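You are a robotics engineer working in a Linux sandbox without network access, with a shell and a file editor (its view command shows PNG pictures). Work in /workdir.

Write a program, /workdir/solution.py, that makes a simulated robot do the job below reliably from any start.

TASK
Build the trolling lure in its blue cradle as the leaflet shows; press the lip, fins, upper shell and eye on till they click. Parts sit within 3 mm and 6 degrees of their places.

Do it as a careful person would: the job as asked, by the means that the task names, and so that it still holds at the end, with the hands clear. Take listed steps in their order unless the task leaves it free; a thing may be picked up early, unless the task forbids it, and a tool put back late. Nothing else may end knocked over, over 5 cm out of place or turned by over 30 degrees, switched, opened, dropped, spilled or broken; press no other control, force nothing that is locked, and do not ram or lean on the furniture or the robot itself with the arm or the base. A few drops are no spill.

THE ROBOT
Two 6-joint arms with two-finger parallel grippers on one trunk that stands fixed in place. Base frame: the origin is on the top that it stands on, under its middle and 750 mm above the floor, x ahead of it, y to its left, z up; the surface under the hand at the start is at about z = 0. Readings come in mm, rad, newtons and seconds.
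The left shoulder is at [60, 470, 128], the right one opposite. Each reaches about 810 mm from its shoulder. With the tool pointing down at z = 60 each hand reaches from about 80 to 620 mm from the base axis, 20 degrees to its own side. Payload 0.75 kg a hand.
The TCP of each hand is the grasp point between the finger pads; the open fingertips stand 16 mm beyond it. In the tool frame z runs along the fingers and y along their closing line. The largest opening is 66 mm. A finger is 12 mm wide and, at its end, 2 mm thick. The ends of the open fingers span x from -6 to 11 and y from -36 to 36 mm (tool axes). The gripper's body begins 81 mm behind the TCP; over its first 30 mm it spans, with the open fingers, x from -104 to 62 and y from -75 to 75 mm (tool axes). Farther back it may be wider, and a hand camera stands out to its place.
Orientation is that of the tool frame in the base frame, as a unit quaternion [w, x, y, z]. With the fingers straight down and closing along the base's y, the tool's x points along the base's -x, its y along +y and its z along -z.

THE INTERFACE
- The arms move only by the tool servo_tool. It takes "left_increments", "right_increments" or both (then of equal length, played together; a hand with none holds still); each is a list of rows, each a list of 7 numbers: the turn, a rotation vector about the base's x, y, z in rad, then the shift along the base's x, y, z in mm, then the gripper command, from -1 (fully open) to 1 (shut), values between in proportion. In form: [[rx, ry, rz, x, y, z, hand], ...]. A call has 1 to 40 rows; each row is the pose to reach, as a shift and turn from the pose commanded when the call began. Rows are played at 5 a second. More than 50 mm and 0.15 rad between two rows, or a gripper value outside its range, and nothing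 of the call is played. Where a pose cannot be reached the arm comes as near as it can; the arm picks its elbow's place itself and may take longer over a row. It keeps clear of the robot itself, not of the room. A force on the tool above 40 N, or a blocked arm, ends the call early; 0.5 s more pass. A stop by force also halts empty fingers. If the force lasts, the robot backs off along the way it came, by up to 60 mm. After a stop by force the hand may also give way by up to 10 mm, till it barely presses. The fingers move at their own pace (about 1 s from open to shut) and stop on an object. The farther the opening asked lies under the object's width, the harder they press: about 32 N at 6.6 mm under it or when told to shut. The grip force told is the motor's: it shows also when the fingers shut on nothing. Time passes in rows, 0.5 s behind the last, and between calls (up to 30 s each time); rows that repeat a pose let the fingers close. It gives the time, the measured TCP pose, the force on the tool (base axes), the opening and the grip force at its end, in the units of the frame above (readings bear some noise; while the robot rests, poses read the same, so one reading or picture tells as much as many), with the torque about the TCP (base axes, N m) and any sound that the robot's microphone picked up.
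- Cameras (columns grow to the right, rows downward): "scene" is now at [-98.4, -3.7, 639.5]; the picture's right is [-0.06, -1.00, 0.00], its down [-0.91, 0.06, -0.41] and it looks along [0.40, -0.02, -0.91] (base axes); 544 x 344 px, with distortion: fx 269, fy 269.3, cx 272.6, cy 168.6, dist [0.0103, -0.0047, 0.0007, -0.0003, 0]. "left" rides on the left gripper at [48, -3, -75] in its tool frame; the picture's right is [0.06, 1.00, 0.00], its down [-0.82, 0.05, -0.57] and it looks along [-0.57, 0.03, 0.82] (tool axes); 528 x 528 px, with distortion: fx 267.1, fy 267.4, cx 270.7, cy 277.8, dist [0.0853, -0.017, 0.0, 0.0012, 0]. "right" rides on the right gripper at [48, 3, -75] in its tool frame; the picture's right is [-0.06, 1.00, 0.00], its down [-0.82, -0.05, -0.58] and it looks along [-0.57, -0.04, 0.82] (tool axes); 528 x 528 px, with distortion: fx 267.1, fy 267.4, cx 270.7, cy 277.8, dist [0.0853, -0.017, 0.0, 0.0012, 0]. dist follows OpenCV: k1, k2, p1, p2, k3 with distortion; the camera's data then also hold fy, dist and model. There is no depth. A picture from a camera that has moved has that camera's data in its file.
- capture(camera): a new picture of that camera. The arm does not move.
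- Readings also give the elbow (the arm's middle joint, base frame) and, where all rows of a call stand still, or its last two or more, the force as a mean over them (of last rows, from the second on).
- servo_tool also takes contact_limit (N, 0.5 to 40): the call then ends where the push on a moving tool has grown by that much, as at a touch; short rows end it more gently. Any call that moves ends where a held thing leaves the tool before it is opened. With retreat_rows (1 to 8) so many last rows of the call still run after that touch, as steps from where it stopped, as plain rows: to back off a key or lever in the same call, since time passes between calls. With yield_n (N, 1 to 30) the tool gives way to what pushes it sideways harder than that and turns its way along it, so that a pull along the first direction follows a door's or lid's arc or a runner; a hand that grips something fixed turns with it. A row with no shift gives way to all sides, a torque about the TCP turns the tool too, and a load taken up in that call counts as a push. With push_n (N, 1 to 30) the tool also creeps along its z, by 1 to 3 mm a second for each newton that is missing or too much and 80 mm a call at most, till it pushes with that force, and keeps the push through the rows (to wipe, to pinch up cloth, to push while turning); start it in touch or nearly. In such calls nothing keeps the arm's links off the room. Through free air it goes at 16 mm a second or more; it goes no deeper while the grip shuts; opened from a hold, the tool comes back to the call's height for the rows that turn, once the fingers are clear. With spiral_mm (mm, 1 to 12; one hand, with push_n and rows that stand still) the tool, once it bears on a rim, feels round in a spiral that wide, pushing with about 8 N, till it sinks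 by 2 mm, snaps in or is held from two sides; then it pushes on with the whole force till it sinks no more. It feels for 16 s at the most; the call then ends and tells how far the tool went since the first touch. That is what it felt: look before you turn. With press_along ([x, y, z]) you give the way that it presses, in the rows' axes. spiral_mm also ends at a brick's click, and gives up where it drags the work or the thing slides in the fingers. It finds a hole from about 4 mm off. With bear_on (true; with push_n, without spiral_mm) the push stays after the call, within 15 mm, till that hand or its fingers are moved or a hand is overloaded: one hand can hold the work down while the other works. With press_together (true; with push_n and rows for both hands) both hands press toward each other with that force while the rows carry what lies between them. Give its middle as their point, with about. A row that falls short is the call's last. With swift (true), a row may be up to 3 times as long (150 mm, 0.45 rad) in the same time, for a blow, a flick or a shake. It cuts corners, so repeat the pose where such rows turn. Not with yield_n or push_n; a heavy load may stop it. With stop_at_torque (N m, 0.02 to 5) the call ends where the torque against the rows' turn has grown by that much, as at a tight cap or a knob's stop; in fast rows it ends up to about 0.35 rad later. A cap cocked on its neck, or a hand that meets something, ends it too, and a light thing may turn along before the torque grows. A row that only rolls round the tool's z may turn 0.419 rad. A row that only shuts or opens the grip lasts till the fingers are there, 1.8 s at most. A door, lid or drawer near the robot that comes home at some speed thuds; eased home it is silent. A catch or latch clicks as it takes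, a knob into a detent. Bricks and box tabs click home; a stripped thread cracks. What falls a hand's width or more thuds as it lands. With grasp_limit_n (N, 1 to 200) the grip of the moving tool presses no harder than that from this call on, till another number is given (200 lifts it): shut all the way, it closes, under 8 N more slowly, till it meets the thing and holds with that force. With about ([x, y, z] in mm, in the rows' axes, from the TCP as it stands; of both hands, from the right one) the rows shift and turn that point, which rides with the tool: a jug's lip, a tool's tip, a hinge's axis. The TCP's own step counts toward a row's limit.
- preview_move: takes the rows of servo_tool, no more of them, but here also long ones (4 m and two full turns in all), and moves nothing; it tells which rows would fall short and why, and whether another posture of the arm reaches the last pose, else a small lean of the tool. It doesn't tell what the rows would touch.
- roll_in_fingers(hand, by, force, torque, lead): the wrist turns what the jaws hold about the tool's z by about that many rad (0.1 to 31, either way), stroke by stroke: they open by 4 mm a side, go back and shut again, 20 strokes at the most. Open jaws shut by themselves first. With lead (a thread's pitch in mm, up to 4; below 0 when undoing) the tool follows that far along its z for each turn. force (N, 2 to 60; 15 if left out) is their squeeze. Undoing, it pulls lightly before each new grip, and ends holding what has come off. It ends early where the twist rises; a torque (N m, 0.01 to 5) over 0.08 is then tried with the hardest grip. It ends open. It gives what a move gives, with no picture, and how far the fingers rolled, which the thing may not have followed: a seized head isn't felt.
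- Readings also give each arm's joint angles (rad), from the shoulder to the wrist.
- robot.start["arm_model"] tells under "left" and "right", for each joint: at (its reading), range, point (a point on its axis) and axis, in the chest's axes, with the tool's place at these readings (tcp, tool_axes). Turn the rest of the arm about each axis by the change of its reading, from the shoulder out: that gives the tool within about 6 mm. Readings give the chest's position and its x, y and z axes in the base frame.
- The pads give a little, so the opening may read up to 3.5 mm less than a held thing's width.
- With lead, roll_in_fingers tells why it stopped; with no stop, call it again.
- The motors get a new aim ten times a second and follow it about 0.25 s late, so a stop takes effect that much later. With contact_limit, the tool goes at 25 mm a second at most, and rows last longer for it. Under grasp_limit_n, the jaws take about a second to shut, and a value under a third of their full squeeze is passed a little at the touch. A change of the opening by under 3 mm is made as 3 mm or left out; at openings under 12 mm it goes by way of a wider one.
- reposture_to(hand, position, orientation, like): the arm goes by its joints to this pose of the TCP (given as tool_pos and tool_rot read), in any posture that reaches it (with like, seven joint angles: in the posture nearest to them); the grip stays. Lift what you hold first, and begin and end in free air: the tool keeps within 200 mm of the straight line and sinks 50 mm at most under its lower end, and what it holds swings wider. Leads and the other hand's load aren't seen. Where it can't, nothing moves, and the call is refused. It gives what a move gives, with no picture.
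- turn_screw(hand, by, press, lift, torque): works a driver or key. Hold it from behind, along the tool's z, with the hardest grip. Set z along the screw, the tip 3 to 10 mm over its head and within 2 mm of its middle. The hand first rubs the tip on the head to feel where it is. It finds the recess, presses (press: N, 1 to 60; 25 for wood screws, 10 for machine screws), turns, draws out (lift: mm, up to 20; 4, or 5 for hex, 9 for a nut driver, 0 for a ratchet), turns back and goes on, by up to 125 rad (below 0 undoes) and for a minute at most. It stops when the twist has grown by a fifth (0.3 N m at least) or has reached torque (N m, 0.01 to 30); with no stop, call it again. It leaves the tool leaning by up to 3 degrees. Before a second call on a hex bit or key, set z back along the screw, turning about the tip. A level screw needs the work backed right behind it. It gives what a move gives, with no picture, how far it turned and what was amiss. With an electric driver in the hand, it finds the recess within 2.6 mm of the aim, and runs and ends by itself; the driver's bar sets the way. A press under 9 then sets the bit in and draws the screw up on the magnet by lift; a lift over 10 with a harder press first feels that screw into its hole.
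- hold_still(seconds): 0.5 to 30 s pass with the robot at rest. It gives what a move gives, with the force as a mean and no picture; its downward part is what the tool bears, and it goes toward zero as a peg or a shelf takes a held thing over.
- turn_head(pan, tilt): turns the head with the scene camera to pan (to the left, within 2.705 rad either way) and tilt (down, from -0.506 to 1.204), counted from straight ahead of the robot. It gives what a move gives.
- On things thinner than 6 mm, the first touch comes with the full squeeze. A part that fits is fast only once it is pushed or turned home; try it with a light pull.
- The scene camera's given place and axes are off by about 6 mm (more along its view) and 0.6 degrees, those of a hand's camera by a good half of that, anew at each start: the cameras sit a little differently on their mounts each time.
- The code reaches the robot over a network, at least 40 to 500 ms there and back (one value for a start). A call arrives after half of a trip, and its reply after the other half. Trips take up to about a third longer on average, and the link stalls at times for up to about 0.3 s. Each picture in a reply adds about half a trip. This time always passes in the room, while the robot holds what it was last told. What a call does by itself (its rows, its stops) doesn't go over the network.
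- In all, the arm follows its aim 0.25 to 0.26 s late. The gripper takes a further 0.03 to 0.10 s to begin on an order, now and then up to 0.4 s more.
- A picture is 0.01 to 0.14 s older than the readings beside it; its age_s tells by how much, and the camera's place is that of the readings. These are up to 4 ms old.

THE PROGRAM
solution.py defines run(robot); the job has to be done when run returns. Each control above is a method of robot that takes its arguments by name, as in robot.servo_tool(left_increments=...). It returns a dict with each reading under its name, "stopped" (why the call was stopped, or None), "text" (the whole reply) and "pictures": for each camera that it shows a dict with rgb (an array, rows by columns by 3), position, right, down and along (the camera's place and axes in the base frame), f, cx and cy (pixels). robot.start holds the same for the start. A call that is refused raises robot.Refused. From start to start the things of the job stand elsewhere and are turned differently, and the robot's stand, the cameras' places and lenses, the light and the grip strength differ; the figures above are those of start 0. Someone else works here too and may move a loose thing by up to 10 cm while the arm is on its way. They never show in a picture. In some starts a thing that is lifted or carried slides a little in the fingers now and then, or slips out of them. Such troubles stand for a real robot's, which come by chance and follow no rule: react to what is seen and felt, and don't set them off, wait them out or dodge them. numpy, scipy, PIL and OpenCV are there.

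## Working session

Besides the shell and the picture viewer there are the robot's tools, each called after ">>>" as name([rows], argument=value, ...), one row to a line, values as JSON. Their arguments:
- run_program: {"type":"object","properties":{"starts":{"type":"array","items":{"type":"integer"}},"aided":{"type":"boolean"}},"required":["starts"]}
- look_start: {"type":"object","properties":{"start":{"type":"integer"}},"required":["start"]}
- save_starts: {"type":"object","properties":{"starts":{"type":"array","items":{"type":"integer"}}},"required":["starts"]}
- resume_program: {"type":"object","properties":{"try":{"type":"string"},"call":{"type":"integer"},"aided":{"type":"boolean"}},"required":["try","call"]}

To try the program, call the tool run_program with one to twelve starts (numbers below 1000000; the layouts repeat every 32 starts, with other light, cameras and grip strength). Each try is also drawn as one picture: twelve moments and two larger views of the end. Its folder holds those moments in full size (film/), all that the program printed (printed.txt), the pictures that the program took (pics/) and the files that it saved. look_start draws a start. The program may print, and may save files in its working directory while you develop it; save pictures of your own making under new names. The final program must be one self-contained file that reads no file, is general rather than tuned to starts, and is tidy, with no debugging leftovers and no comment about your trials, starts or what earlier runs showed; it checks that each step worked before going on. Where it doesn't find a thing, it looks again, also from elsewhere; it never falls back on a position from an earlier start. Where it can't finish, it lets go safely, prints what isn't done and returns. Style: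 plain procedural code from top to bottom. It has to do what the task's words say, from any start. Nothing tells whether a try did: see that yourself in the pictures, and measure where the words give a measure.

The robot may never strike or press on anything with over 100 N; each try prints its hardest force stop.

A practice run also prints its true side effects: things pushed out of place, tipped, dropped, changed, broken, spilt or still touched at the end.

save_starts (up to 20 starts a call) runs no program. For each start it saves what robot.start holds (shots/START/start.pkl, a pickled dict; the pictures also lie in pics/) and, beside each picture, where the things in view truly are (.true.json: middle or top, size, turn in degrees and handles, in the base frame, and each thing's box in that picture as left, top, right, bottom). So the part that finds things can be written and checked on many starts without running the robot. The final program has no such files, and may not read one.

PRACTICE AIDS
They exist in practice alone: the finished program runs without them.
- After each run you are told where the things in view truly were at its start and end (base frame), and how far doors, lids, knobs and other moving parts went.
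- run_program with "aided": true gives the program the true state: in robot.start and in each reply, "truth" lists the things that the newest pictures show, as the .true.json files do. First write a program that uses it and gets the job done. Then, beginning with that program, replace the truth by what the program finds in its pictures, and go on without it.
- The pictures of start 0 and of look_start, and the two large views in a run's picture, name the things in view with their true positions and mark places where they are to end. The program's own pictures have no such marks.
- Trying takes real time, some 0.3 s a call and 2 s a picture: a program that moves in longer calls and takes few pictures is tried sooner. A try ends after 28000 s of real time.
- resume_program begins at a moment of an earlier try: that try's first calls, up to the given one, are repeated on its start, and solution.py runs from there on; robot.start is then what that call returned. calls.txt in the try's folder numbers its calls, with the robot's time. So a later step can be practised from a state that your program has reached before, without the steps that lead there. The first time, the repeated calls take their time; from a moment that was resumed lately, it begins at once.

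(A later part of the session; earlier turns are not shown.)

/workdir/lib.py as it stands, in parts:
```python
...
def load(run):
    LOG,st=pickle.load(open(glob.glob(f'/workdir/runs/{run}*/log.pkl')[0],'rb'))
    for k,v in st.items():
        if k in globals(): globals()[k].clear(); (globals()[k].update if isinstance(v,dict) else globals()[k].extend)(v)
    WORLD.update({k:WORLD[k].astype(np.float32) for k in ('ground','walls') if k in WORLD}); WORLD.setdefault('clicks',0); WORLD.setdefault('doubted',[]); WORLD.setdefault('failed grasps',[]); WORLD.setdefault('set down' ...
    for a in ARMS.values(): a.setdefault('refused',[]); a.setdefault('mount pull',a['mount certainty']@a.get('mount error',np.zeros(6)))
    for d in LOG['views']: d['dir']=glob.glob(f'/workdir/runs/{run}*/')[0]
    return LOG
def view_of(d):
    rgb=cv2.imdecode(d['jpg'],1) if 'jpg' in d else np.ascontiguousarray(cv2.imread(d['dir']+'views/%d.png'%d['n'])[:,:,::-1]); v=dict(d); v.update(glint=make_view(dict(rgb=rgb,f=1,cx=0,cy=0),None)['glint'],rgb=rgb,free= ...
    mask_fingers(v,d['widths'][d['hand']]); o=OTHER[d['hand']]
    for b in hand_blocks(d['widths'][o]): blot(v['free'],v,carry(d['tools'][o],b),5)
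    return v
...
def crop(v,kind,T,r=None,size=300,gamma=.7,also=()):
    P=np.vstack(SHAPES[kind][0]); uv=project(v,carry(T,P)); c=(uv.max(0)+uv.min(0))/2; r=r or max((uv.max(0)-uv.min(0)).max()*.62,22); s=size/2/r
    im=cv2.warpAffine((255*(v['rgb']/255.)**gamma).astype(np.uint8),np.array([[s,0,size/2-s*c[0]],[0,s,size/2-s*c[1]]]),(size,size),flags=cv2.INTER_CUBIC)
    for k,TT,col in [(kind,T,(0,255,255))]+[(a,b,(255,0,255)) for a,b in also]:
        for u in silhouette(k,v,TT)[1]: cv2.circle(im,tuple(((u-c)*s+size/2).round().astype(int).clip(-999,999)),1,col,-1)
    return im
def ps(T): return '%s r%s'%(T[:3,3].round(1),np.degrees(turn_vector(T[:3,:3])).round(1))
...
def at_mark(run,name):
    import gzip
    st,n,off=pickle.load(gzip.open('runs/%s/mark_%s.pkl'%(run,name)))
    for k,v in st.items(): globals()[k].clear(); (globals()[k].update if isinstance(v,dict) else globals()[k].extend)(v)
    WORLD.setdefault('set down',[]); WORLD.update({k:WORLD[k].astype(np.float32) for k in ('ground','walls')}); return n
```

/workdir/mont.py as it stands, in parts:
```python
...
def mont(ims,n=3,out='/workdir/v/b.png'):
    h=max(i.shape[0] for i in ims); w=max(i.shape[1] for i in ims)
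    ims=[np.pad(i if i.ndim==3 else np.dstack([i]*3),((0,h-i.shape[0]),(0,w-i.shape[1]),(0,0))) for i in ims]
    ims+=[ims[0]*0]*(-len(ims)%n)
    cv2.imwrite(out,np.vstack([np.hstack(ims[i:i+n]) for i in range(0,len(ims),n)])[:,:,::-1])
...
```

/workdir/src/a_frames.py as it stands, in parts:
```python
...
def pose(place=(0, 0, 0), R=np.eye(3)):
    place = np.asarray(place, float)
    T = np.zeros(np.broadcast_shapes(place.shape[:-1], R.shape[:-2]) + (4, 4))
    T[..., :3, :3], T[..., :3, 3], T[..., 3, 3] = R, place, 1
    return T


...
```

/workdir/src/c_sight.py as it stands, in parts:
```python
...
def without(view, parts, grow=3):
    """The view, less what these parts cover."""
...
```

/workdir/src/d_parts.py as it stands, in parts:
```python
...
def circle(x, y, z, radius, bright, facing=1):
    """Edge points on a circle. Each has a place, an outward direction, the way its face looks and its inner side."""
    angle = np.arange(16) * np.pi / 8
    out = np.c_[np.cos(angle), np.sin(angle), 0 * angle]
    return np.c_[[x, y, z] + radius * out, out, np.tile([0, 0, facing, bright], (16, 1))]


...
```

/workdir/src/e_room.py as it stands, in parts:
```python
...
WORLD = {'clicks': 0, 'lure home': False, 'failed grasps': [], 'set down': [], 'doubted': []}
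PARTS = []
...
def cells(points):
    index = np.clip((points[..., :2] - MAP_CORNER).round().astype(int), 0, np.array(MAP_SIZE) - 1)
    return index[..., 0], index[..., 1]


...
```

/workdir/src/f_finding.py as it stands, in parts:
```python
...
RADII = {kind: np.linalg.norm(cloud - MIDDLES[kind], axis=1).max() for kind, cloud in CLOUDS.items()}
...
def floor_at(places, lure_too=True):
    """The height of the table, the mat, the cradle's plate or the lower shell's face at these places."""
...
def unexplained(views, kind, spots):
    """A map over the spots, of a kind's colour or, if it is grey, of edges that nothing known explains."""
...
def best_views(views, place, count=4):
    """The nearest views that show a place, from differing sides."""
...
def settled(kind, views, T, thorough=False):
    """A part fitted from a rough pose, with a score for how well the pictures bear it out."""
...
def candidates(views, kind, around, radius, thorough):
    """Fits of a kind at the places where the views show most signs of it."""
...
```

```bash
cd /workdir; cut -c1-200 runs/045_start149/trace.txt | tail -30; ls runs/045_start149; ls runs/045_start149/views | wc -l; python3 sm.py 045_start165 . | cut -c1-400;  python3 sm.py 045_start173 . odd | cut -c1-1200
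```

```text
149 lure [-71.8 2.1 44.2] r[-0.1 0.1 0. ] 0.82
149 held [ 0.3 0. -0.3] r[-0.1 0.1 0.1] 0.33
149 miss [ 0.9 -0.8 1. ] r[-1.8 -0.3 0. ]
159 lure [-72. 2.4 44.2] r[-0. 0.1 0. ] 0.82
159 held [-0.1 -0. -0. ] r[-0. -0. 0.] 0.33
159 miss [-0.4 -0.9 1.4] r[-0.3 0.4 0. ]
169 lure [-72. 2.6 44.2] r[0. 0.1 0.1] 0.82
169 held [ 0.1 0. -0.1] r[-0. 0.1 0. ] 0.30
169 miss [ 0.4 -0.7 0.8] r[-0.8 0.3 0. ]
179 lure [-71.9 2.6 44.2] r[-0. 0.1 0. ] 0.82
179 held [-0. -0. 0.] r[ 0. -0. -0.] 0.35
179 miss [ 0.6 -0.8 1.3] r[-0.6 0.4 0. ]
190 low [0.37 0.09 1.93] [1.2 0.6 3.9]
195 lure [-71.9 2.2 44.2] r[-0. -0.1 0. ] 0.83
195 seat [ 0.3 0.3 -0.2] r[-0.1 0.1 0. ] 0.64 2
195 ===== lead 1
195 MARK lead1 354
241 search lead 20 False {'lead': 1}
241 search lead 20 True {'lead': 1}
285 search lead 40 False {'lead': 1}
285 search lead 40 True {'lead': 1}
293 search lead 44 False {'lead': 1}
293 search lead 44 True {'lead': 1}
308 search lead 50 False {'lead': 1}
308 search lead 50 True {'lead': 1}
318 search lead 54 False {'lead': 1}
318 search lead 54 True {'lead': 1}
328 search lead 58 False {'lead': 1}
328 search lead 58 True {'lead': 1}
328 park both
calls.txt
film
film.png
log.pkl
mark_lead0.pkl
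mark_lead1.pkl
mark_lower shell0.pkl
pics
printed.txt
solution.py
trace.txt
views
113
165 68 lower shell 0: L0.8 w51.9@87 <stoppedinrow8(> {LOST lower shell@[-47.8 10.1 73.4] s0.92} SSSSSSSSSSSSSSSSSSSS {park both}
173 68 lower shell 0: L0.9 w51.7@91 mm h1.9 {reseat }
173 440 ball 2: SSSSSSSSS L0.5 w10.3@589 mm h3.2 s.50629056
173 607 swivel 0: L0.0 w8.5@629 mmmm h0.3 s.70
173 759 lip 0: Rr17. w48.8@781 {down [ 2.2 2.5 -1.4] r[ 0.6 0. -0.7] [1.68 1.} L1.2 w1.8@814 mm h0.4 p24 s.41 {park both} POKE0.1 p24 {reseat } {reseat } s.00 s.54 POKE0.5 p24 s.29 s.36 {unclicked } Lr52. w1.8@970 {down [-1. 0.8 -1.1] r[ 0.5 0. -0.5] [-0.09 -0} Lr43. w33.7@1001 {down [-1.4 0.2 -0.3] r[-0.2 -0.4 0.2] [ 0.21 } Lr26. w48.8@1035 {down [-0.3 -1.5 -0.2] r[-0.2 -0.8 -0.3] [ 0.2} L1.2 w1.8@1067 mm h1.3 p15 <snap> p18
173 1202 tail fin 0: R0.2 w7.6@1219 mm h2.8 p21 <snap> p24 s.56 s.57 s.50 s.48 s.47 s.2563269 s.1997652 SSSSSSSSSSSSS {strayed ball@[-112.7 64.9 27.7] s0.38 [-51.7 2.2} s.67 s.36732423 s.67 s.60504055
173 1403 ball 0: Linf SSSSSSSSSSSSSSSSSSSS Linf {draw ball@[-112.5 64.9 27.7] s0.36 inf [-5.66} SSSSSSSSSSSSSSSSSSSS R10. w0.0@1777 SSSSSSSSSSSSSSSSSSSS {park both}
```

```bash
cd /workdir; cat > t107.py <<'E'
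exec(open('lib.py').read())
run='045_start149'; L=load(run); at_mark(run,'lead1')
print([(q['kind'],q['pose'][:3,3].round(),round(q['score'],2)) for q in PARTS])
V=[view_of(d) for d in L['views'] if d['tag']==('lead',1)]
place=np.array([-64,303,21.])
clear=[without(v,[p for p in PARTS if p['kind']!='lower shell'],3) for v in V]
near=best_views(clear,place); print(len(near), len(best_views(V,place)))
T=pose(place)
ims=[crop(v,'lead',T,r=60,size=300) for v in best_views(V,place)]
ims+=[cv2.addWeighted(crop(v,'lead',T,r=60,size=300),.6,crop(dict(v,rgb=np.dstack([v['free']*255]*3)),'lead',T,r=60,size=300),.4,0) for v in near]
mont(ims,4)
s=settled('lead',near,T); print(s['score'],ps(s['pose']))
C=candidates(V,'lead',(-64,303),(60,60),False); print(['%s%.2f'%(c['pose'][:3,3].round(),c['score']) for c in sorted(C,key=lambda c:-c['score'])[:8]])
E
python3 t107.py; cat mont.py; python3 - <<'E'
import json,glob
print(open('/workdir/runs/045_start149/printed.txt').read()[-500:])
E
```

```text
[('lower shell', array([-72.,   2.,  44.]), np.float64(0.9)), ('swivel', array([ 22., -24.,  23.]), np.float64(0.79)), ('upper shell', array([ 100., -140.,   20.]), np.float64(0.75)), ('swivel', array([ 22., 100.,  23.]), np.float64(0.74)), ('swivel', array([22., 38., 23.]), np.float64(0.67)), ('eye', array([  68., -295.,   15.]), np.float64(0.76)), ('tail fin', array([ -79., -285.,   15.]), np.float64(0.76)), ('back fin', array([  24., -261.,   16.]), np.float64(0.72)), ('belly fin', array([-111., -174.,   17.]), np.float64(0.7)), ('brass', array([-115.,  189.,   20.]), np.float64(0.48)), ('brass', array([-30., 177.,  20.]), np.float64(0.41)), ('lip', array([ -30., -173.,   22.]), np.float64(0.82)), ('ball', array([ -9., 225.,  16.]), np.float64(0.8)), ('ball', array([ 24., 129.,  16.]), np.float64(0.76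)), ('ball', array([ 44., 242.,  16.]), np.float64(0.61)), ('lead', array([-82.,  42.,  44.]), np.float64(0.56))]
4 4
0.647144078973739 [-64.  303.3  20.9] r[ 0.4 -0.1  0.2]
['[-64. 304.  21.]0.47', '[-102.  274.   16.]0.24', '[-101.  273.   17.]0.23', '[-57. 271.  17.]0.18', '[-57. 279.  17.]0.17', '[-65. 308.  16.]0.17', '[-119.  270.   16.]0.14', '[-119.  269.   16.]0.13']
import sys,pickle,cv2,numpy as np
def caps(run):
    return [r for r in pickle.load(open(f'/workdir/runs/{run}/log.pkl','rb')) if r['kind']=='cap']
def mont(ims,n=3,out='/workdir/v/b.png'):
    h=max(i.shape[0] for i in ims); w=max(i.shape[1] for i in ims)
    ims=[np.pad(i if i.ndim==3 else np.dstack([i]*3),((0,h-i.shape[0]),(0,w-i.shape[1]),(0,0))) for i in ims]
    ims+=[ims[0]*0]*(-len(ims)%n)
    cv2.imwrite(out,np.vstack([np.hstack(ims[i:i+n]) for i in range(0,len(ims),n)])[:,:,::-1])
if __name__=='__main__':
    C=caps(sys.argv[1]); idx=eval(sys.argv[2]); rows=int(sys.argv[3]) if len(sys.argv)>3 else 528
    ims=[]
    for i in idx:
        im=C[i]['pictures'][C[i]['cam']]['rgb'][:rows].copy(); cv2.putText(im,str(i),(4,16),0,0.6,(0,255,255),2); ims.append(im)
    mont(ims,out=sys.argv[4] if len(sys.argv)>4 else '/workdir/v/b.png')
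lead FAILED; Not done: lead, brass, brass, ball, ball, ball, swivel, swivel, swivel, lip, belly fin, back fin, tail fin, upper shell, eye
calls 330 pics 113 sim t 679 real 1258 cpu 178
```

View /workdir/v/b.png

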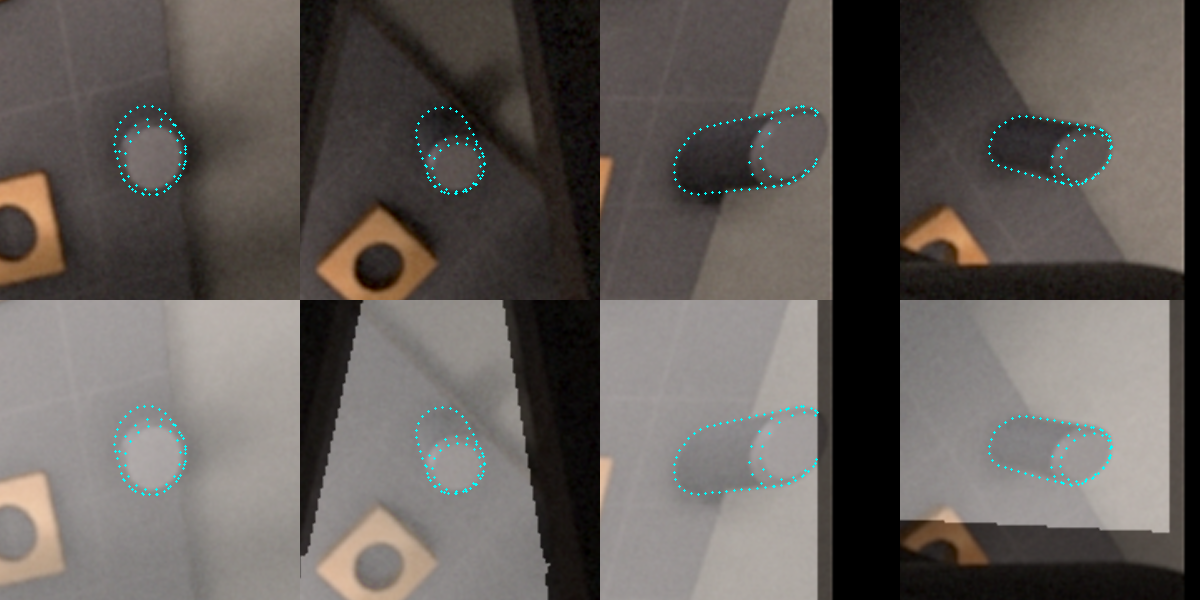

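```bash
cd /workdir; cat > t108.py <<'E'
exec(open('lib.py').read())
run='045_start149'; L=load(run); at_mark(run,'lead1')
V=[view_of(d) for d in L['views'] if d['tag']==('lead',1)]
S=[view_of(d) for d in L['views'] if d['tag']=='survey' and d['widths'][d['hand']]>60]
ims=[]
for views in (V[:20],V,S):
  for height in (8,20):
    xs, ys = np.arange(-240,210,2.), np.arange(-90,470,2.)
    spots = np.stack([*np.meshgrid(xs, ys, indexing='ij'), np.zeros((len(xs), len(ys)))], -1)
    open_table = cv2.erode(WORLD['walls'][cells(spots)], np.ones((7, 7))) == 0
    spots[..., 2] = floor_at(spots) + height
    signs = (unexplained(views, 'lead', spots) * open_table).astype(np.float32)
    level = cv2.GaussianBlur(signs, (0, 0), max(RADII['lead'] / 6, 2))
    peaks = np.argwhere((level == cv2.dilate(level, np.ones((5, 5)))) & (level > 0.05))
    order=peaks[np.argsort(-level[tuple(peaks.T)])]
    P=spots[tuple(order.T)]
    d=np.linalg.norm(P[:,:2]-(-64,303),axis=1)
    print(len(views),height,len(P),[(i,P[i].round().tolist(),round(float(level[tuple(order[i])]),2)) for i in np.where(d<14)[0]], level[tuple(order[min(19,len(order)-1)])])
    im=np.dstack([np.clip(level*600,0,255).astype(np.uint8)]*3)
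    for p in order[:20]: cv2.circle(im,(int(p[1]),int(p[0])),3,(255,0,0),1)
    cv2.circle(im,(int((303+90)/2),int((-64+240)/2)),7,(0,255,0),1)
    ims.append(cv2.resize(im,None,fx=1.7,fy=1.7))
mont(ims,2)
E
python3 t108.py
```

```text
20 8 109 [(np.int64(2), [-60.0, 312.0, 8.0], 0.65)] 0.45001447
20 20 111 [(np.int64(12), [-60.0, 312.0, 20.0], 0.46)] 0.39890388
58 8 129 [(np.int64(2), [-60.0, 312.0, 8.0], 0.63)] 0.47735998
58 20 131 [(np.int64(13), [-60.0, 312.0, 20.0], 0.45)] 0.40041187
28 8 116 [(np.int64(23), [-64.0, 304.0, 18.0], 0.54)] 0.592869
28 20 126 [(np.int64(32), [-62.0, 300.0, 30.0], 0.43)] 0.5400812
```

View /workdir/v/b.png

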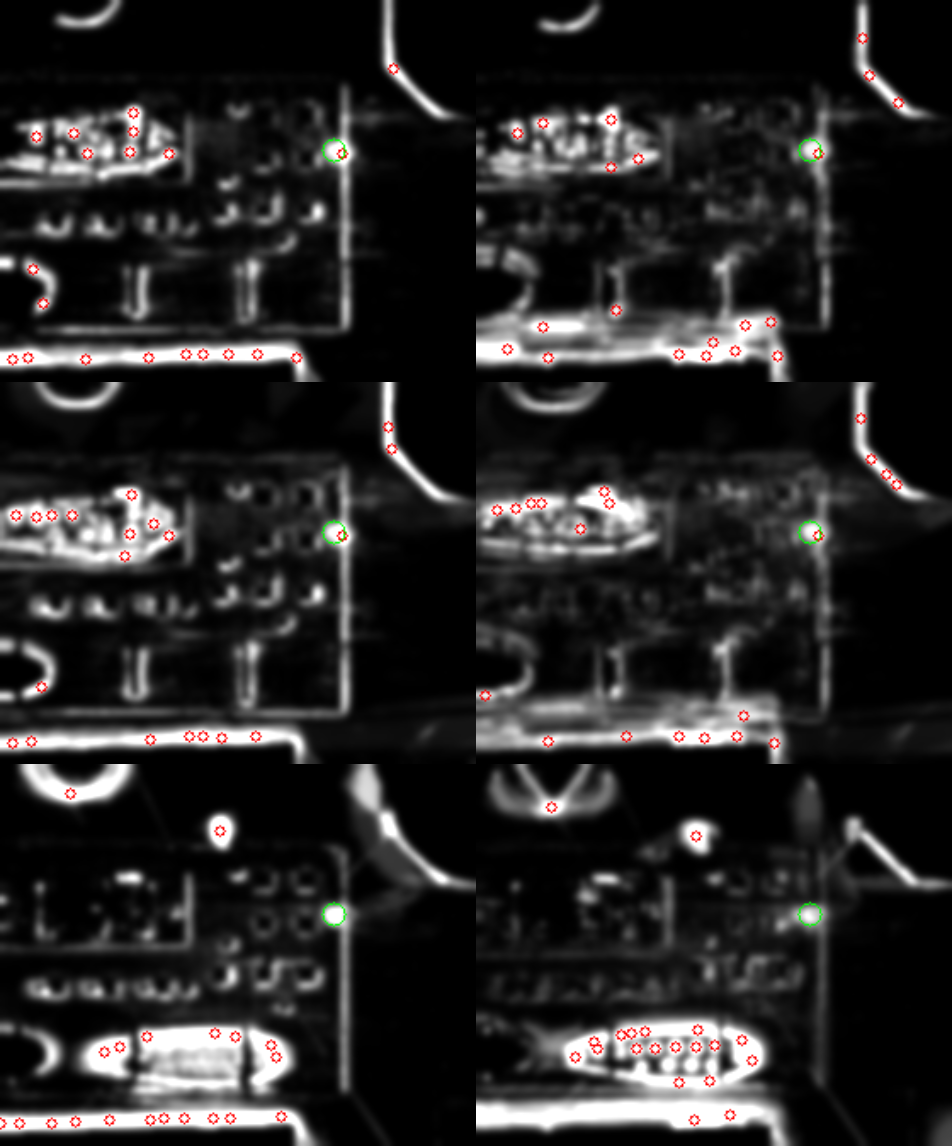

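```bash
cd /workdir; cut -c1-170 runs/045_start165/trace.txt | sed -n '1,22p'; cat t96.py; cat vw.py; cat hv.py; python3 t96.py 045_start165 84 112 | cut -c1-200
```

```text
0 park both
68 rested [ 0. -0. -0.] r[ 0. -0. 0.] 0.92 0.92
68 rested [-0. 0. 0.5] r[ 2. -5.4 0.3] 0.74 0.76
68 rested [ 0.2 0.4 -0.1] r[ 1.1 -2.5 -1.1] 0.73 0.75
68 rested [ 0.1 -0.1 0.3] r[1.5 7.7 0.1] 0.72 0.74
68 rested [-0. 0. 0.5] r[ 2. 4.8 -0.2] 0.72 0.73
68 rested [ 0. -0. -0.2] r[-0.1 0.1 -0. ] 0.71 0.71
68 rested [-0.3 0.2 0.5] r[ 2.1 6.3 -2.3] 0.72 0.80
68 rested [-0.1 -0.2 -0.3] r[-3. 2.1 1.2] 0.74 0.79
68 rested [-0.1 0.3 5.4] r[-2.8 17.4 -1.8] 0.38 0.72
68 rested [-0.8 1.2 5.3] r[-15.2 1.3 -0.1] 0.33 0.71
68 rested [ 0.2 -0.1 0. ] r[-0.7 -1.6 1.2] 0.52 0.54
68 rested [ 0.1 -0.1 0.2] r[-0.9 -0.5 0.7] 0.52 0.53
68 rested [0. 0. 0.] r[ 0. 0. -0.] 0.65 0.65
68 rested [0. 0. 0.1] r[-0. -0. 0.2] 0.47 0.47
68 ===== lower shell 0
68 MARK lower shell0 132
68 plan left lower shell@[100.1 129. 24.6] s0.92 False 0.87
75 confirm lower shell@[100.1 129. 24.6] s0.92 lower shell@[100.2 129.1 24.4] s0.87
75 rested [0. 0. 0.] r[ 0. 0. -0.] 0.87 0.87
85 at left [0.1 0.1 0.2] r[0.5 0.1 0.2] lean 0 0.71
86 shut 51.90
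exec(open('lib.py').read())
LOG=load(sys.argv[1])
for n,name,args,rep in LOG['calls']:
    if int(sys.argv[2])<=n<=int(sys.argv[3]) and name=='servo_tool':
        k=[v for k,v in args.items() if k.endswith('increments')][0]; h={'l':'left','r':'right'}[k[0]]
        q=backward(h,read_pose(rep,h)); T=true_pose(h,q,ARMS[h]['calibration'])
        print(n,k[0],k[1],np.round(k[2],1)[3:6],T[:3,3].round(),'z',T[:3,2].round(2),'x',T[:3,0].round(2),np.round(rep[h+'_ft_force']),'w%.1f'%rep[h+'_gripper_width'],(rep['stopped'] or '')[:30],[l[-70:] for l in rep['text'].split('\n') if 'out of reach' in l] or '')
# vw.py size run.start:call[:count] ... whole pictures
exec(open('lib.py').read())
size=int(sys.argv[1]); ims=[]
for a in sys.argv[2:]:
    run,n,*c=a.split(':'); L=load(run.replace('.','_start')); V=[d for d in L['views'] if d['n']>=int(n)][:int(c[0] if c else 1)]
    for d in V: ims.append(label(cv2.resize((255*(view_of(d)['rgb']/255.)**.75).astype(np.uint8),(size,size),interpolation=cv2.INTER_AREA),'%s:%d %s'%(run[-2:],d['n'],d['hand'][0])))
mont(ims,1560//size)
# hv.py size mm run.start:call[:count] ... crops round the held part (or the part of the tag) at the last looks before call, with the pose fitted from them
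exec(open('lib.py').read())
size=int(sys.argv[1]); R=float(sys.argv[2]); ims=[]
for a in sys.argv[3:]:
    run,n,*c=a.split(':'); L=load(run.replace('.','_start')); V=[d for d in L['views'] if d['n']<=int(n)][-int(c[0] if c else 2):]
    for d in V:
        v=view_of(d); PARTS[:]=d['parts']
        held=[p for p in PARTS if p['hand']]
        cand=[p for p in PARTS if p['kind']==d['tag'][0]] or [p for e in L['views'] if e['n']<=d['n'] for p in e['parts'] if p['kind']==d['tag'][0]][-1:]
        p=(held or [min(cand,key=lambda p:np.linalg.norm(p['pose'][:3,3]-d['tools'][d['hand']][:3,3]))])[0]
        top=([q for q in PARTS if q['kind']=='upper shell' and q['seat']==0] or [lure()])[0]
        r=R*267/np.linalg.norm(v['pose'][:3,3]-p['pose'][:3,3])
        ims.append(label(crop(views_on(p,[v])[0],p['kind'],p['pose'],r=r,size=size,also=[(top['kind'],top['pose'])]*(top is not p)),'%s:%d %s'%(run[-2:],d['n'],d['hand'][0])))
mont(ims,1560//size)
84 l 4 [ 1.  -4.7  1.5] [101. 137.  29.] z [-0.  0. -1.] x [0. 1. 0.] [-3.  3. -0.] w66.0  
85 l 4 [-2.9  2.8 -1.5] [100. 137.  28.] z [-0.01  0.   -1.  ] x [0. 1. 0.] [ 1. -1.  0.] w66.0  
86 l 4 [0. 0. 0.] [100. 137.  27.] z [-0.  0. -1.] x [0. 1. 0.] [ 3. -2.  5.] w51.9  
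87 l 9 [ 3.1 -4.1 33.4] [ 99. 136.  49.] z [-0.  0. -1.] x [0. 1. 0.] [-0.  0. -4.] w51.9  
88 l 4 [-0.3 -0.4 27.1] [101. 135.  75.] z [ 0.  0. -1.] x [0. 1. 0.] [ 0.  0. -3.] w51.9  
89 l 11 [-176.6 -124.6  -14.8] [-48.  18.  77.] z [-0.    0.01 -1.  ] x [0.   1.   0.01] [-0.  1.  0.] w0.0 stopped in row 8 (left hand):  
90 l 3 [0. 0. 0.] [-48.  18.  77.] z [-0.    0.01 -1.  ] x [0.   1.   0.01] [ 0.  1. -0.] w6.0  
91 l 6 [-0.6 -2.5 12.5] [-48.  18.  85.] z [-0.01  0.02 -1.  ] x [0.   1.   0.02] [ 0.  2. -3.] w6.0  
92 l 7 [-0.1  0.3 23.6] [-48.  18. 100.] z [-0.    0.02 -1.  ] x [0.   1.   0.02] [ 0.  0. -3.] w6.0  
93 l 6 [ 1.1 -8.9 91.8] [-45.   4. 193.] z [-0. -0. -1.] x [-0.  1. -0.] [ 0.  1. -2.] w6.0  
95 l 29 [-2.5 18.2 -2.5] [-48.  13. 196.] z [-0.01  0.06 -1.  ] x [-0.27 -0.96 -0.05] [ 1. -4.  1.] w6.0  
97 l 19 [ 95.7 294.1 -23.4] [ 44. 317. 182.] z [-0.03 -0.   -1.  ] x [-0.9   0.43  0.03] [ 3. -2.  1.] w6.0  
98 r 17 [-128.9  329.1    2. ] [-86. -90. 179.] z [-0.12  0.18 -0.98] x [-0.69  0.69  0.21] [-1. -5. -0.] w66.0  
100 r 17 [ 126.9 -326.    -3.8] [  44. -418.  177.] z [-0.03  0.01 -1.  ] x [-0.9  -0.43  0.02] [4. 2. 1.] w66.0  
101 l 20 [ -33.9 -314.5   -4.9] [  9.  -3. 175.] z [-0.01 -0.22 -0.97] x [-0.26 -0.94  0.22] [-1.  4. -2.] w6.0  
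103 l 13 [-71.6  73.   10.8] [-63.  71. 181.] z [-0.27  0.01 -0.96] x [-0.93 -0.27  0.26] [ 1. -4.  0.] w6.0  
105 l 6 [76.5  0.7 12.1] [ 12.  74. 193.] z [-0.01 -0.   -1.  ] x [-0.97 -0.25  0.01] [-1.  0. -1.] w6.0  
107 l 16 [-37.7 -27.1  -5.9] [-23.  45. 184.] z [-0.15 -0.22 -0.96] x [-0.51  0.85 -0.11] [ 2. -2.  1.] w6.0  
109 l 25 [-29.3 -31.7  -4.8] [-49.  13. 189.] z [ 0.    0.05 -1.  ] x [-0.27 -0.96 -0.05] [-1.  4. -1.] w6.0  
111 l 19 [ 96.4 293.9 -16.4] [ 44. 312. 172.] z [-0.01  0.   -1.  ] x [-0.9   0.44  0.01] [ 4. -2.  2.] w6.0  
112 r 17 [-127.6  325.3    1.1] [-90. -90. 175.] z [-0.13  0.19 -0.97] x [-0.69  0.68  0.23] [-1. -4. -1.] w66.0  
```

```bash
cd /workdir; cat src/h_handling.py
```

```text
# ---------------------------------------------------------------- taking a part

def lure():
    return next(part for part in PARTS if part['kind'] == 'lower shell')


def views_on(part, views):
    """The views, less what the other parts hide of this one."""
    shell, centre = lure(), middle(part['kind'], part['pose'])
    if part is shell:
        return [without(view, [other for other in PARTS if other is not shell], 5) for view in views]
    others = [other for other in PARTS if other is not part and not ('shell' in other['kind'] and other['seat'] == 0)]
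    return [dict(without(view, [other for other in others if (middle(other['kind'], other['pose']) - centre)
                                @ unit(view['pose'][:3, 3] - centre) > 2]), face=shell['pose']) for view in views]


def gets_to(robot, hand, T):
    """Takes the hand to about T, unless it is there; tells whether it is."""
    if not is_near(tool(hand), T, 20, 0.2):
        travel(robot, hand, T)
    return is_near(tool(hand), T, 25, 0.3)


def approach(robot, hand, T):
    """Brings the fingers to T, at last along their own direction; tells whether they are there."""
    if not gets_to(robot, hand, backed(T, 27)):
        return False
    settle(robot, hand, backed(T, 16), within=1.0)
    for back in (9, 4, 1):
        step_to(robot, hand, backed(T, back)[:3, 3])
    settle(robot, hand, T, within=0.5, angle=0.1)
    return is_near(tool(hand), T, 4, 0.15)


def shut(robot, hand):
    ARMS[hand]['grip'] = 1.0
    slide(robot, hand, (0, 0, 0), hold=3, grasp_limit_n=200)


def holds(hand, width):
    return max(width - 3.6, 0.6) < ARMS[hand]['width'] < width + 1.5


def confirm(part, views):
    """Fits a lying part anew; tells whether it is still there."""
    kind, views = part['kind'], views_on(part, views)
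    found = settled(kind, views, part['pose'])
    trace('confirm', part, found)
    if found['score'] < 0.7 * SURE[kind]:
        WORLD['doubted'].append((kind, middle(kind, part['pose'])))
        return False
    part['pose'] = rested(kind, views, found['pose'])
    return True


SIDE_STEPS = pose([(0, 55, -10), (0, -55, -10), (0, 35, -35), (0, -35, -35), (-25, 0, -30), (25, 0, -30), (0, 0, -40)])


def opening(plan):
    return plan['width'] + PLAY + 3 * (plan['width'] > 40)


def inspect(robot, plan):
    """Views from both sides of the planned grasp and from above it."""
    hand, T = plan['hand'], backed(plan['tool'], 28)
    aim_grip(hand, opening(plan))
    sides = T @ SIDE_STEPS
    usable = (effort(hand, sides) < 11) & (clearance(widened(height_map(), 10), sides, hand_points(hand)) > 8)
    return [look(robot, hand) for place in [*sides[usable][:2], T] if travel(robot, hand, place)]


def take(robot, part, plan):
    """Picks a part up; tells whether the hand has it."""
    hand, T, width = plan['hand'], plan['tool'], plan['width']
    aim_grip(hand, opening(plan))
    if approach(robot, hand, T):
        trace('at', hand, T, plan['price'])
        if part['kind'] == 'lip' and width > 3 or part['kind'] == 'swivel' and T[2, 3] < floor_at(T[:3, 3]) + 2:
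            sink(robot, hand, T[2, 3] - 2.5, 4)
        shut(robot, hand)
        if ARMS[hand]['width'] > width + 1.5:
            trace('wide', ARMS[hand]['width'])
            open_to(robot, hand, opening(plan))
            settle(robot, hand, backed(T, 1.5), within=0.4, angle=0.1)
            shut(robot, hand)
        trace('shut', ARMS[hand]['width'])
        if holds(hand, width):
            in_hand = inverse(tool(hand)) @ part['pose']
            in_hand[1, 3] = (inverse(T) @ part['pose'])[1, 3]
            part.update({'hand': hand, 'in hand': in_hand, 'as taken': in_hand, 'width': width, 'seat': None})
            move(robot, hand, shifted(tool(hand), 22 * UP), 6.0)
        elif ARMS[hand]['width'] < 1:
            WORLD['doubted'].append((part['kind'], middle(part['kind'], part['pose'])))
    trace('lifted', hand)
    if part['hand'] and holds(hand, width):
        return True
    WORLD['failed grasps'].append(T)
    let_go(robot, hand)
    return False


def lift(robot, hand, by):
    bear(robot, hand, 0 * UP)
    move(robot, hand, shifted(tool(hand), by * UP), 5.0)


def let_go(robot, hand):
    """Opens the fingers a little and draws them off."""
    for part in PARTS:
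        if part['hand'] == hand:
            part['hand'] = None
    if touches(hand):
        bear(robot, hand, -2.5 * UP)
    open_to(robot, hand, ARMS[hand]['width'] + 1.5 + LEAVE)
    T = tool(hand)
    step_to(robot, hand, backed(T, 7)[:3, 3])
    move(robot, hand, backed(T, 26), 6.0)


def draw_out(robot, part):
    """Draws a part that no grasp fits toward open ground, with the ends of the shut fingers on top of it."""
    points, room = carry(part['pose'], CLOUDS[part['kind']]), room_without(part)
    top = points[(points[:, 2] - np.linalg.norm((points - points.mean(0))[:, :2], axis=1)).argmax()]
    T, steps = pose(top + 3 * UP, tool_turns((0, 15, 30, 45))), 8 * YAWS[:, :, 0]
    prices = np.array([strain(hand, T, 2, 0, room) for hand in HANDS])
    blocked = sum(room[by][cells(points + count * steps[:, None])] > points[:, 2] for by, count in ((0, 1), (3, 2), (10, 3)))
    hand, T, step = HANDS[prices.min(1).argmin()], T[prices.min(0).argmin()], steps[blocked.sum(1).argmin()]
    trace('draw', part, prices.min(), step)
    if np.isfinite(prices.min()):
        ARMS[hand]['grip'] = 1.0
        if approach(robot, hand, T):
            for _ in range(3):
                sink(robot, hand, top[2] - 2.5, 4)
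                step_to(robot, hand, tool(hand)[:3, 3] + step)
        bear(robot, hand, 0 * UP)
        move(robot, hand, backed(tool(hand), 24), 6.0)


def put_down(robot, part, goal, rest=None):
    """Sets the held part down on the mat, level if it is nearly so; as planned if the hand gets there."""
    hand, kind = part['hand'], part['kind']
    for _ in range(4):
        if rest is None:
            room = room_without(part)
            rest = best_rest(hand, part, part['in hand'], part['width'], landings(hand, part, goal, room), room)[1]
        R = levelled(kind, rest[:3, :3], RESTING[kind])
        if np.trace(R.T @ rest[:3, :3]) > 2.96:
            rest = set_on(kind, np.array([*middle(kind, rest)[:2], MAT_TOP]), R)
        T, rest = rest @ inverse(part['in hand']), None
        there = gets_to(robot, hand, shifted(T, 22 * UP))
        if not holds(hand, part['width']):
            break
        if there:
            settle(robot, hand, shifted(T, 8 * UP), within=2.0, angle=0.012 if kind == 'lip' else 0.04)
            sink(robot, hand, T[2, 3] - 1.5, 4)
            break
    WORLD['set down'].append(T)
    trace('down', displacement(T, tool(hand)), ARMS[hand]['force'])
    let_go(robot, hand)


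# ---------------------------------------------------------------- watching the lure and the held part

def seat_pose(kind, seat):
    return CRADLE if kind == 'lower shell' else lure()['pose'] @ SEATS[kind][seat]


def place_lure(T):
    """Notes where the lure is, with all that sits in it."""
    lure()['pose'] = T
    for part in PARTS:
        if part['seat'] is not None and part is not lure():
            part['pose'] = seat_pose(part['kind'], part['seat'])


def refit(part, views, spread, others, shifts):
    """The part fitted from where it was, or from one of the other poses if that does clearly better; and its share."""
    kind, views, fits = part['kind'], views_on(part, views), []
    slid = sorted((slide_over(kind, views, T, shifts) for T in others), key=lambda tried: -tried[0])
    for start in [part['pose']] + [T for _, T in slid[:2]]:
        T, share = fit_part(kind, views, start, spread, (6, 4, 3, 2, 2) if 'shell' in kind else (4, 3, 2, 2))
        far = np.linalg.norm(displacement(part['pose'], T).reshape(2, 3), axis=1) @ [0.4, 0.01]
        fits.append((share - 0.08 * bool(fits) - far * min(2 * fits[0][1] if fits else 1, 1), share, T))
    _, share, T = max(fits, key=lambda fit: fit[0])
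    return T, share


def see_lure(views):
    """Fits the lure anew; tells whether it lies home in its cradle."""
    top = next((part for part in PARTS if part['kind'] == 'upper shell' and part['seat'] is not None), lure())
    spread = np.array([.02, .04 if top is lure() else .004, .01, 1.5, 1.5, 1.5])
    T, share = refit(top, views, spread, CRADLE @ pose(R=spin(0, np.arange(-.2, .21, .05))),
                     box((0,), np.arange(-16, 17, 2), np.arange(0, 9, 2)))
    if share < 0.55:
        upset = CRADLE @ pose(R=turn(box((-.08, 0, .08), np.arange(-.5, .51, .125), 0)))
        wide = refit(top, views, 4 * spread, upset, box(np.arange(-12, 13, 3), np.arange(-24, 25, 3), (0, 3, 6)))
        T, share = wide if wide[1] > max(share + 0.15, 0.45) else (T, share)
    trace('lure', T, share)
    if share > 0.25:
        place_lure(T)
    off = np.abs(gap(CRADLE, lure()['pose']))
    return (off < np.array([0.02, 0.075, 0.04, 2.5, 2.5, 2]) + (top is not lure()) * np.array([.02, 0, 0, 0, 1, 4])).all()


def see_held(part, views, jolted):
    """Fits a held part anew, also where it has slid. Lead shows too faintly for a wide search, and a ball needs none."""
    kind, T = part['kind'], tool(part['hand'])
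    axes = np.kron(np.eye(2), T[:3, :3])
    spread = axes @ np.diag(np.square([.05, .06, .05, 2, .6, 2])) @ axes.T
    if kind == 'lead' and not jolted:
        fitted, share = fit_part(kind, views_on(part, views), T @ part['as taken'], spread / 40, (3, 2, 2))
    else:
        fitted, share = refit(part, views, spread, T @ pose(R=spin(1, np.arange(-.3, .31, .1))) @ part['in hand'],
                              box(np.arange(-6, 6.1), (0,), np.arange(-6, 6.1)) @ T[:3, :3].T)
    trace('held', inverse(T) @ fitted, part['in hand'], share)
    if share > 0.25 and kind != 'ball':
        in_hand = inverse(T) @ fitted
        swing = turn_vector(in_hand[:3, :3] @ part['as taken'][:3, :3].T)[1]
        if 'shell' in kind and abs(swing) > 0.07:
            # A shell may swing freely about the closing line; it then levels itself as it is set down.
            pivot = pose((0, 0, min(inverse(part['as taken'])[2, 3], 0)))
            in_hand = pivot @ pose(R=spin(1, -swing)) @ inverse(pivot) @ in_hand
            trace('swing', swing)
        part['pose'], part['in hand'] = T @ in_hand, in_hand


# ---------------------------------------------------------------- putting a part in its place

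CLICKING = {'lip': (0, 8.5, 7), 'belly fin': (0, 0, 6), 'back fin': (0, 0, 6), 'tail fin': (0, 0, 6),
            'upper shell': (0, 5, 18.7), 'eye': (0, 0, 9.3)}      # and where a finger presses each
# The lip enters its slot with its inner corner first, and a little outside its place.
# The upper shell enters a little toward the tail, which keeps it off the lip's tab.
OFF_SEAT = {'lip': pose((0, 1.0, 0), spin(0, 0.03)), 'upper shell': pose((0, -0.6, 0))}


def aim_pose(part, seat, height):
    """The held part's pose at this height on its way into its seat."""
    goal = seat_pose(part['kind'], seat)
    entry = goal @ OFF_SEAT.get(part['kind'], pose())
    return shifted(nearest_same(part['kind'], part['pose'], entry), height * goal[:3, 2])


def height_over(part, seat):
    return gap(seat_pose(part['kind'], seat), part['pose'])[5]


def bring(robot, part, seat):
    """Carries the held part over its seat, with the other hand watching; tells whether it got there."""
    hand, kind, goal = part['hand'], part['kind'], seat_pose(part['kind'], seat)
    prices, T = fittings(hand, kind, goal, inverse(part['in hand'])[None], part['width'], room_without(part))
    best = (np.minimum(prices, 50 + effort(hand, T)) + 0.1 * way_to(hand, T)).argmin()
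    there = gets_to(robot, hand, shifted(T[best, 0], (ENTRY[kind] + 13) * UP)) and holds(hand, part['width'])
    if there:
        watch(robot, OTHER[hand], middle(kind, goal) + 10 * UP, goal[:3, 0] * (kind == 'lip'))
    return there


def line_up(robot, part, seat, jolted):
    """Lines the held part up just over its seat, by both cameras; tells whether it is there and still in the hand."""
    hand, kind = part['hand'], part['kind']
    angle = 0.008 if 'shell' in kind else 0.02 if kind == 'lip' else 0.03
    for attempt in range(5):
        views = [look(robot, side) for side in HANDS]
        if kind != 'lower shell':
            see_lure(views)
        see_held(part, views, jolted)
        aim, point = aim_pose(part, seat, ENTRY[kind] + 2.5), part['in hand'][:3, 3]
        T, miss = aim @ inverse(part['in hand']), displacement(part['pose'], aim)
        trace('miss', miss)
        if np.hypot(*miss[3:5]) < 0.6 and abs(miss[5]) < 1.5 and np.linalg.norm(miss[:3]) < 1.5 * angle:
            break
        if np.linalg.norm(miss[:3]) > angle * (1.5 if attempt else 1) and joint_room(hand, T) > -0.1:
            settle(robot, hand, shifted(T, 9 * UP), point, 9, angle)
        if part['pose'][2, 3] > aim[2, 3] + 7:
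            step_to(robot, hand, aim[:3, 3] + 3 * UP, point)
        settle(robot, hand, T, point, 0.35, 4)
        if ARMS[hand]['force'][2] > 8:
            trace('bumped')
            lift(robot, hand, 6)
            jolted = True
        if not holds(hand, part['width']):
            return False
    return is_near(part['pose'], aim, 4, 0.12)


def lower(robot, part, seat):
    """Lowers the held part into its seat, feeling for it if it lands on the rim; tells whether it went in."""
    hand, kind, point = part['hand'], part['kind'], part['in hand'][:3, 3]
    for height in (ENTRY[kind] + 0.3, ENTRY[kind] - 2):
        step_to(robot, hand, aim_pose(part, seat, height)[:3, 3], point)
    bottom = tool(hand)[2, 3] - height_over(part, seat) + LOWEST[kind]
    inside = max(ENTRY[kind] - 2.8, RELEASE[kind] + 1)
    sink(robot, hand, bottom)
    trace('low', gap(seat_pose(kind, seat), part['pose'])[3:], ARMS[hand]['force'])
    if height_over(part, seat) > inside and kind != 'lower shell':
        feel(robot, hand)
        sink(robot, hand, bottom)
        trace('felt', gap(seat_pose(kind, seat), part['pose'])[3:], ARMS[hand]['force'])
    return height_over(part, seat) < inside


def rock(robot, hand):
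    """Pushes the held lure down and toward each of the cradle's stops, so that it drops between them."""
    for force in ((0, 0, -8), (0, 17, -8), (0, -17, -8), (0, 5, -8)):
        bear(robot, hand, np.array(force, float))
        trace('rock', tool(hand)[:3, 3], ARMS[hand]['force'])


def wiggle(robot, part, seat):
    """Pushes the held upper shell lightly to all sides, till it has sunk over the lip's tab and the fins' pegs."""
    for x, y in ((0, -1), (1, 0), (-1, 0), (0, 1), (1, -1), (-1, -1), (0, 0)):
        if height_over(part, seat) < 3.5:
            break
        bear(robot, part['hand'], np.array([13.0 * x, 13.0 * y, -8]))
        trace('wiggle', x, y, gap(seat_pose(part['kind'], seat), part['pose'])[3:], ARMS[part['hand']]['force'])


def press(robot, hand, clicks, most):
    """Presses down harder and harder, till more than so many clicks have been heard."""
    for force in range(12, most + 1, 3):
        if WORLD['clicks'] > clicks or ARMS[hand]['force'][2] < force - 1 and bear(robot, hand, -force * UP)['stopped']:
            break
        trace('press', force, tool(hand)[:3, 3], ARMS[hand]['force'].round())


def poke(robot, hand, part, clicks=None):
    """Touches a seated part with the ends of the shut fingers, this hand's if it can; gives the hand that did it.

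    A swivel's ring is only pushed down till it lies level. Any other part is pressed till it clicks."""
    kind, room = part['kind'], room_without(part)
    T = pose(carry(part['pose'], np.array([CLICKING.get(kind, (0, 23, 1))]))[0] + 3 * UP, tool_turns((0, 10, 20, 30)))
    askew = np.abs(T[:, :3, 0] @ part['pose'][:3, 1]) * (kind in ('lip', 'swivel')) + 5 * np.abs(T[:, 2, 0]) * (kind == 'swivel')
    prices = np.array([np.minimum(strain(side, T, 2, 0, room), 50 + effort(side, backed(T, 25))) + 0.3 * way_to(side, T)
                       + 6 * askew + 10 * (1 + T[:, 2, 2]) + 4 * (side != hand) for side in HANDS])
    hand, T = HANDS[prices.min(1).argmin()], T[prices.min(0).argmin()]
    ARMS[hand]['grip'] = 1.0
    if travel(robot, hand, backed(T, 25)):
        if approach(robot, hand, T):
            sink(robot, hand, T[2, 3] - (3.5 if kind == 'swivel' else 5))
            trace('poke', tool(hand)[:3, 3] - T[:3, 3] + 3 * UP, ARMS[hand]['force'])
            press(robot, hand, clicks, {'swivel': 0, 'lip': 24}.get(kind, 30))
        bear(robot, hand, 0 * UP)
        move(robot, hand, backed(T, 24), 6.0)
    return hand


def put_in(robot, part, seat, clicks):
    """Puts the held part into its seat, presses it home and lets go; tells whether it may be there now."""
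    hand, kind, went_in = part['hand'], part['kind'], False
    for attempt in range(4):
        if bring(robot, part, seat) and line_up(robot, part, seat, attempt > 0):
            went_in = lower(robot, part, seat) or WORLD['clicks'] > clicks
        if went_in or not holds(hand, part['width']):
            break
        lift(robot, hand, 10)
    if not holds(hand, part['width']):
        trace('LOST', part)
        went_in = 'shell' not in kind and np.hypot(*gap(seat_pose(kind, seat), part['pose'])[3:5]) < 8
    elif not went_in:
        put_down(robot, part, seat_pose(kind, seat))
    elif kind == 'lower shell':
        rock(robot, hand)
    elif kind in CLICKING:
        if kind == 'lip' and WORLD['clicks'] == clicks:
            inward = seat_pose(kind, seat) @ pose((0, -0.7, height_over(part, seat)))
            step_to(robot, hand, inward[:3, 3], part['in hand'][:3, 3])
        if kind == 'upper shell':
            wiggle(robot, part, seat)
        press(robot, hand, clicks, 24)
    if part['hand']:
        let_go(robot, hand)
    if went_in:
        part['seat'], part['pose'] = seat, seat_pose(kind, seat)
    return went_in


def reseat(robot):
    """Takes the lure by its sides, where it rides on one of the cradle's stops, and rocks it in; gives the idle hand."""
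    T = lure()['pose'] @ np.array([row[0] for row in GRASPS['lower shell']])
    _, hand, best = min((price, hand, best) for hand in HANDS
                        for best, price in enumerate(effort(hand, T) + 0.1 * way_to(hand, T) + 0.02 * T[:, 1, 3]))
    aim_grip(hand, 66)
    travel(robot, hand, backed(T[best], 32))
    if approach(robot, hand, T[best]):
        shut(robot, hand)
    if holds(hand, 54):
        goal, off = CRADLE @ inverse(lure()['pose']) @ T[best], np.abs(gap(CRADLE, lure()['pose']))
        if np.hypot(*off[3:5]) > 2 or off[1] > 0.05:
            settle(robot, hand, shifted(goal, 8 * UP), within=0.6)
        sink(robot, hand, goal[2, 3])
        rock(robot, hand)
        place_lure(CRADLE)
    let_go(robot, hand)
    return OTHER[hand]


def lure_is_home(robot, watcher=None):
    """Looks whether the lure lies home in its cradle, and puts that right; gives the views that show it so, if any.

    A watcher is sent for if neither hand sees both ends."""
    ends = carry(CRADLE, box(0, (-80, 80), 0))
    for _ in range(4):
        views = [look(robot, hand) for hand in HANDS]
        if watcher and not any(in_sight(view, ends).all() for view in views) and watch(robot, watcher, CRADLE[:3, 3]):
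            views.append(look(robot, watcher))
        WORLD['lure home'] = see_lure(views)
        if WORLD['lure home']:
            return views
        trace('reseat')
        watcher = reseat(robot)
    return []


def sits(part, views):
    """Whether the views show a part in its seat. The seats' own rims must not pass for a ball or a swivel's barrel."""
    kind, T = part['kind'], part['pose']
    views = [view for view in views_on(part, views) if in_sight(view, carry(T, CLOUDS[kind][::20])).mean() > 0.4]
    if kind == 'ball':
        share = 0.75 * max([highlight(view, T[:3, 3]) for view in views], default=0)
    else:
        views = [without(view, [{'kind': 'ball', 'pose': T}] * (kind == 'swivel'), 8) for view in views]
        T, share = fit_part(kind, views, T, [.02] * 3 + [.5, .5, .7], (3, 2, 2))
    trace('seat', displacement(part['pose'], T), share, len(views))
    return share > 0.3
```

```bash
cd /workdir; python3 vw.py 520 045.165:93:6
```

```text
(no output)
```

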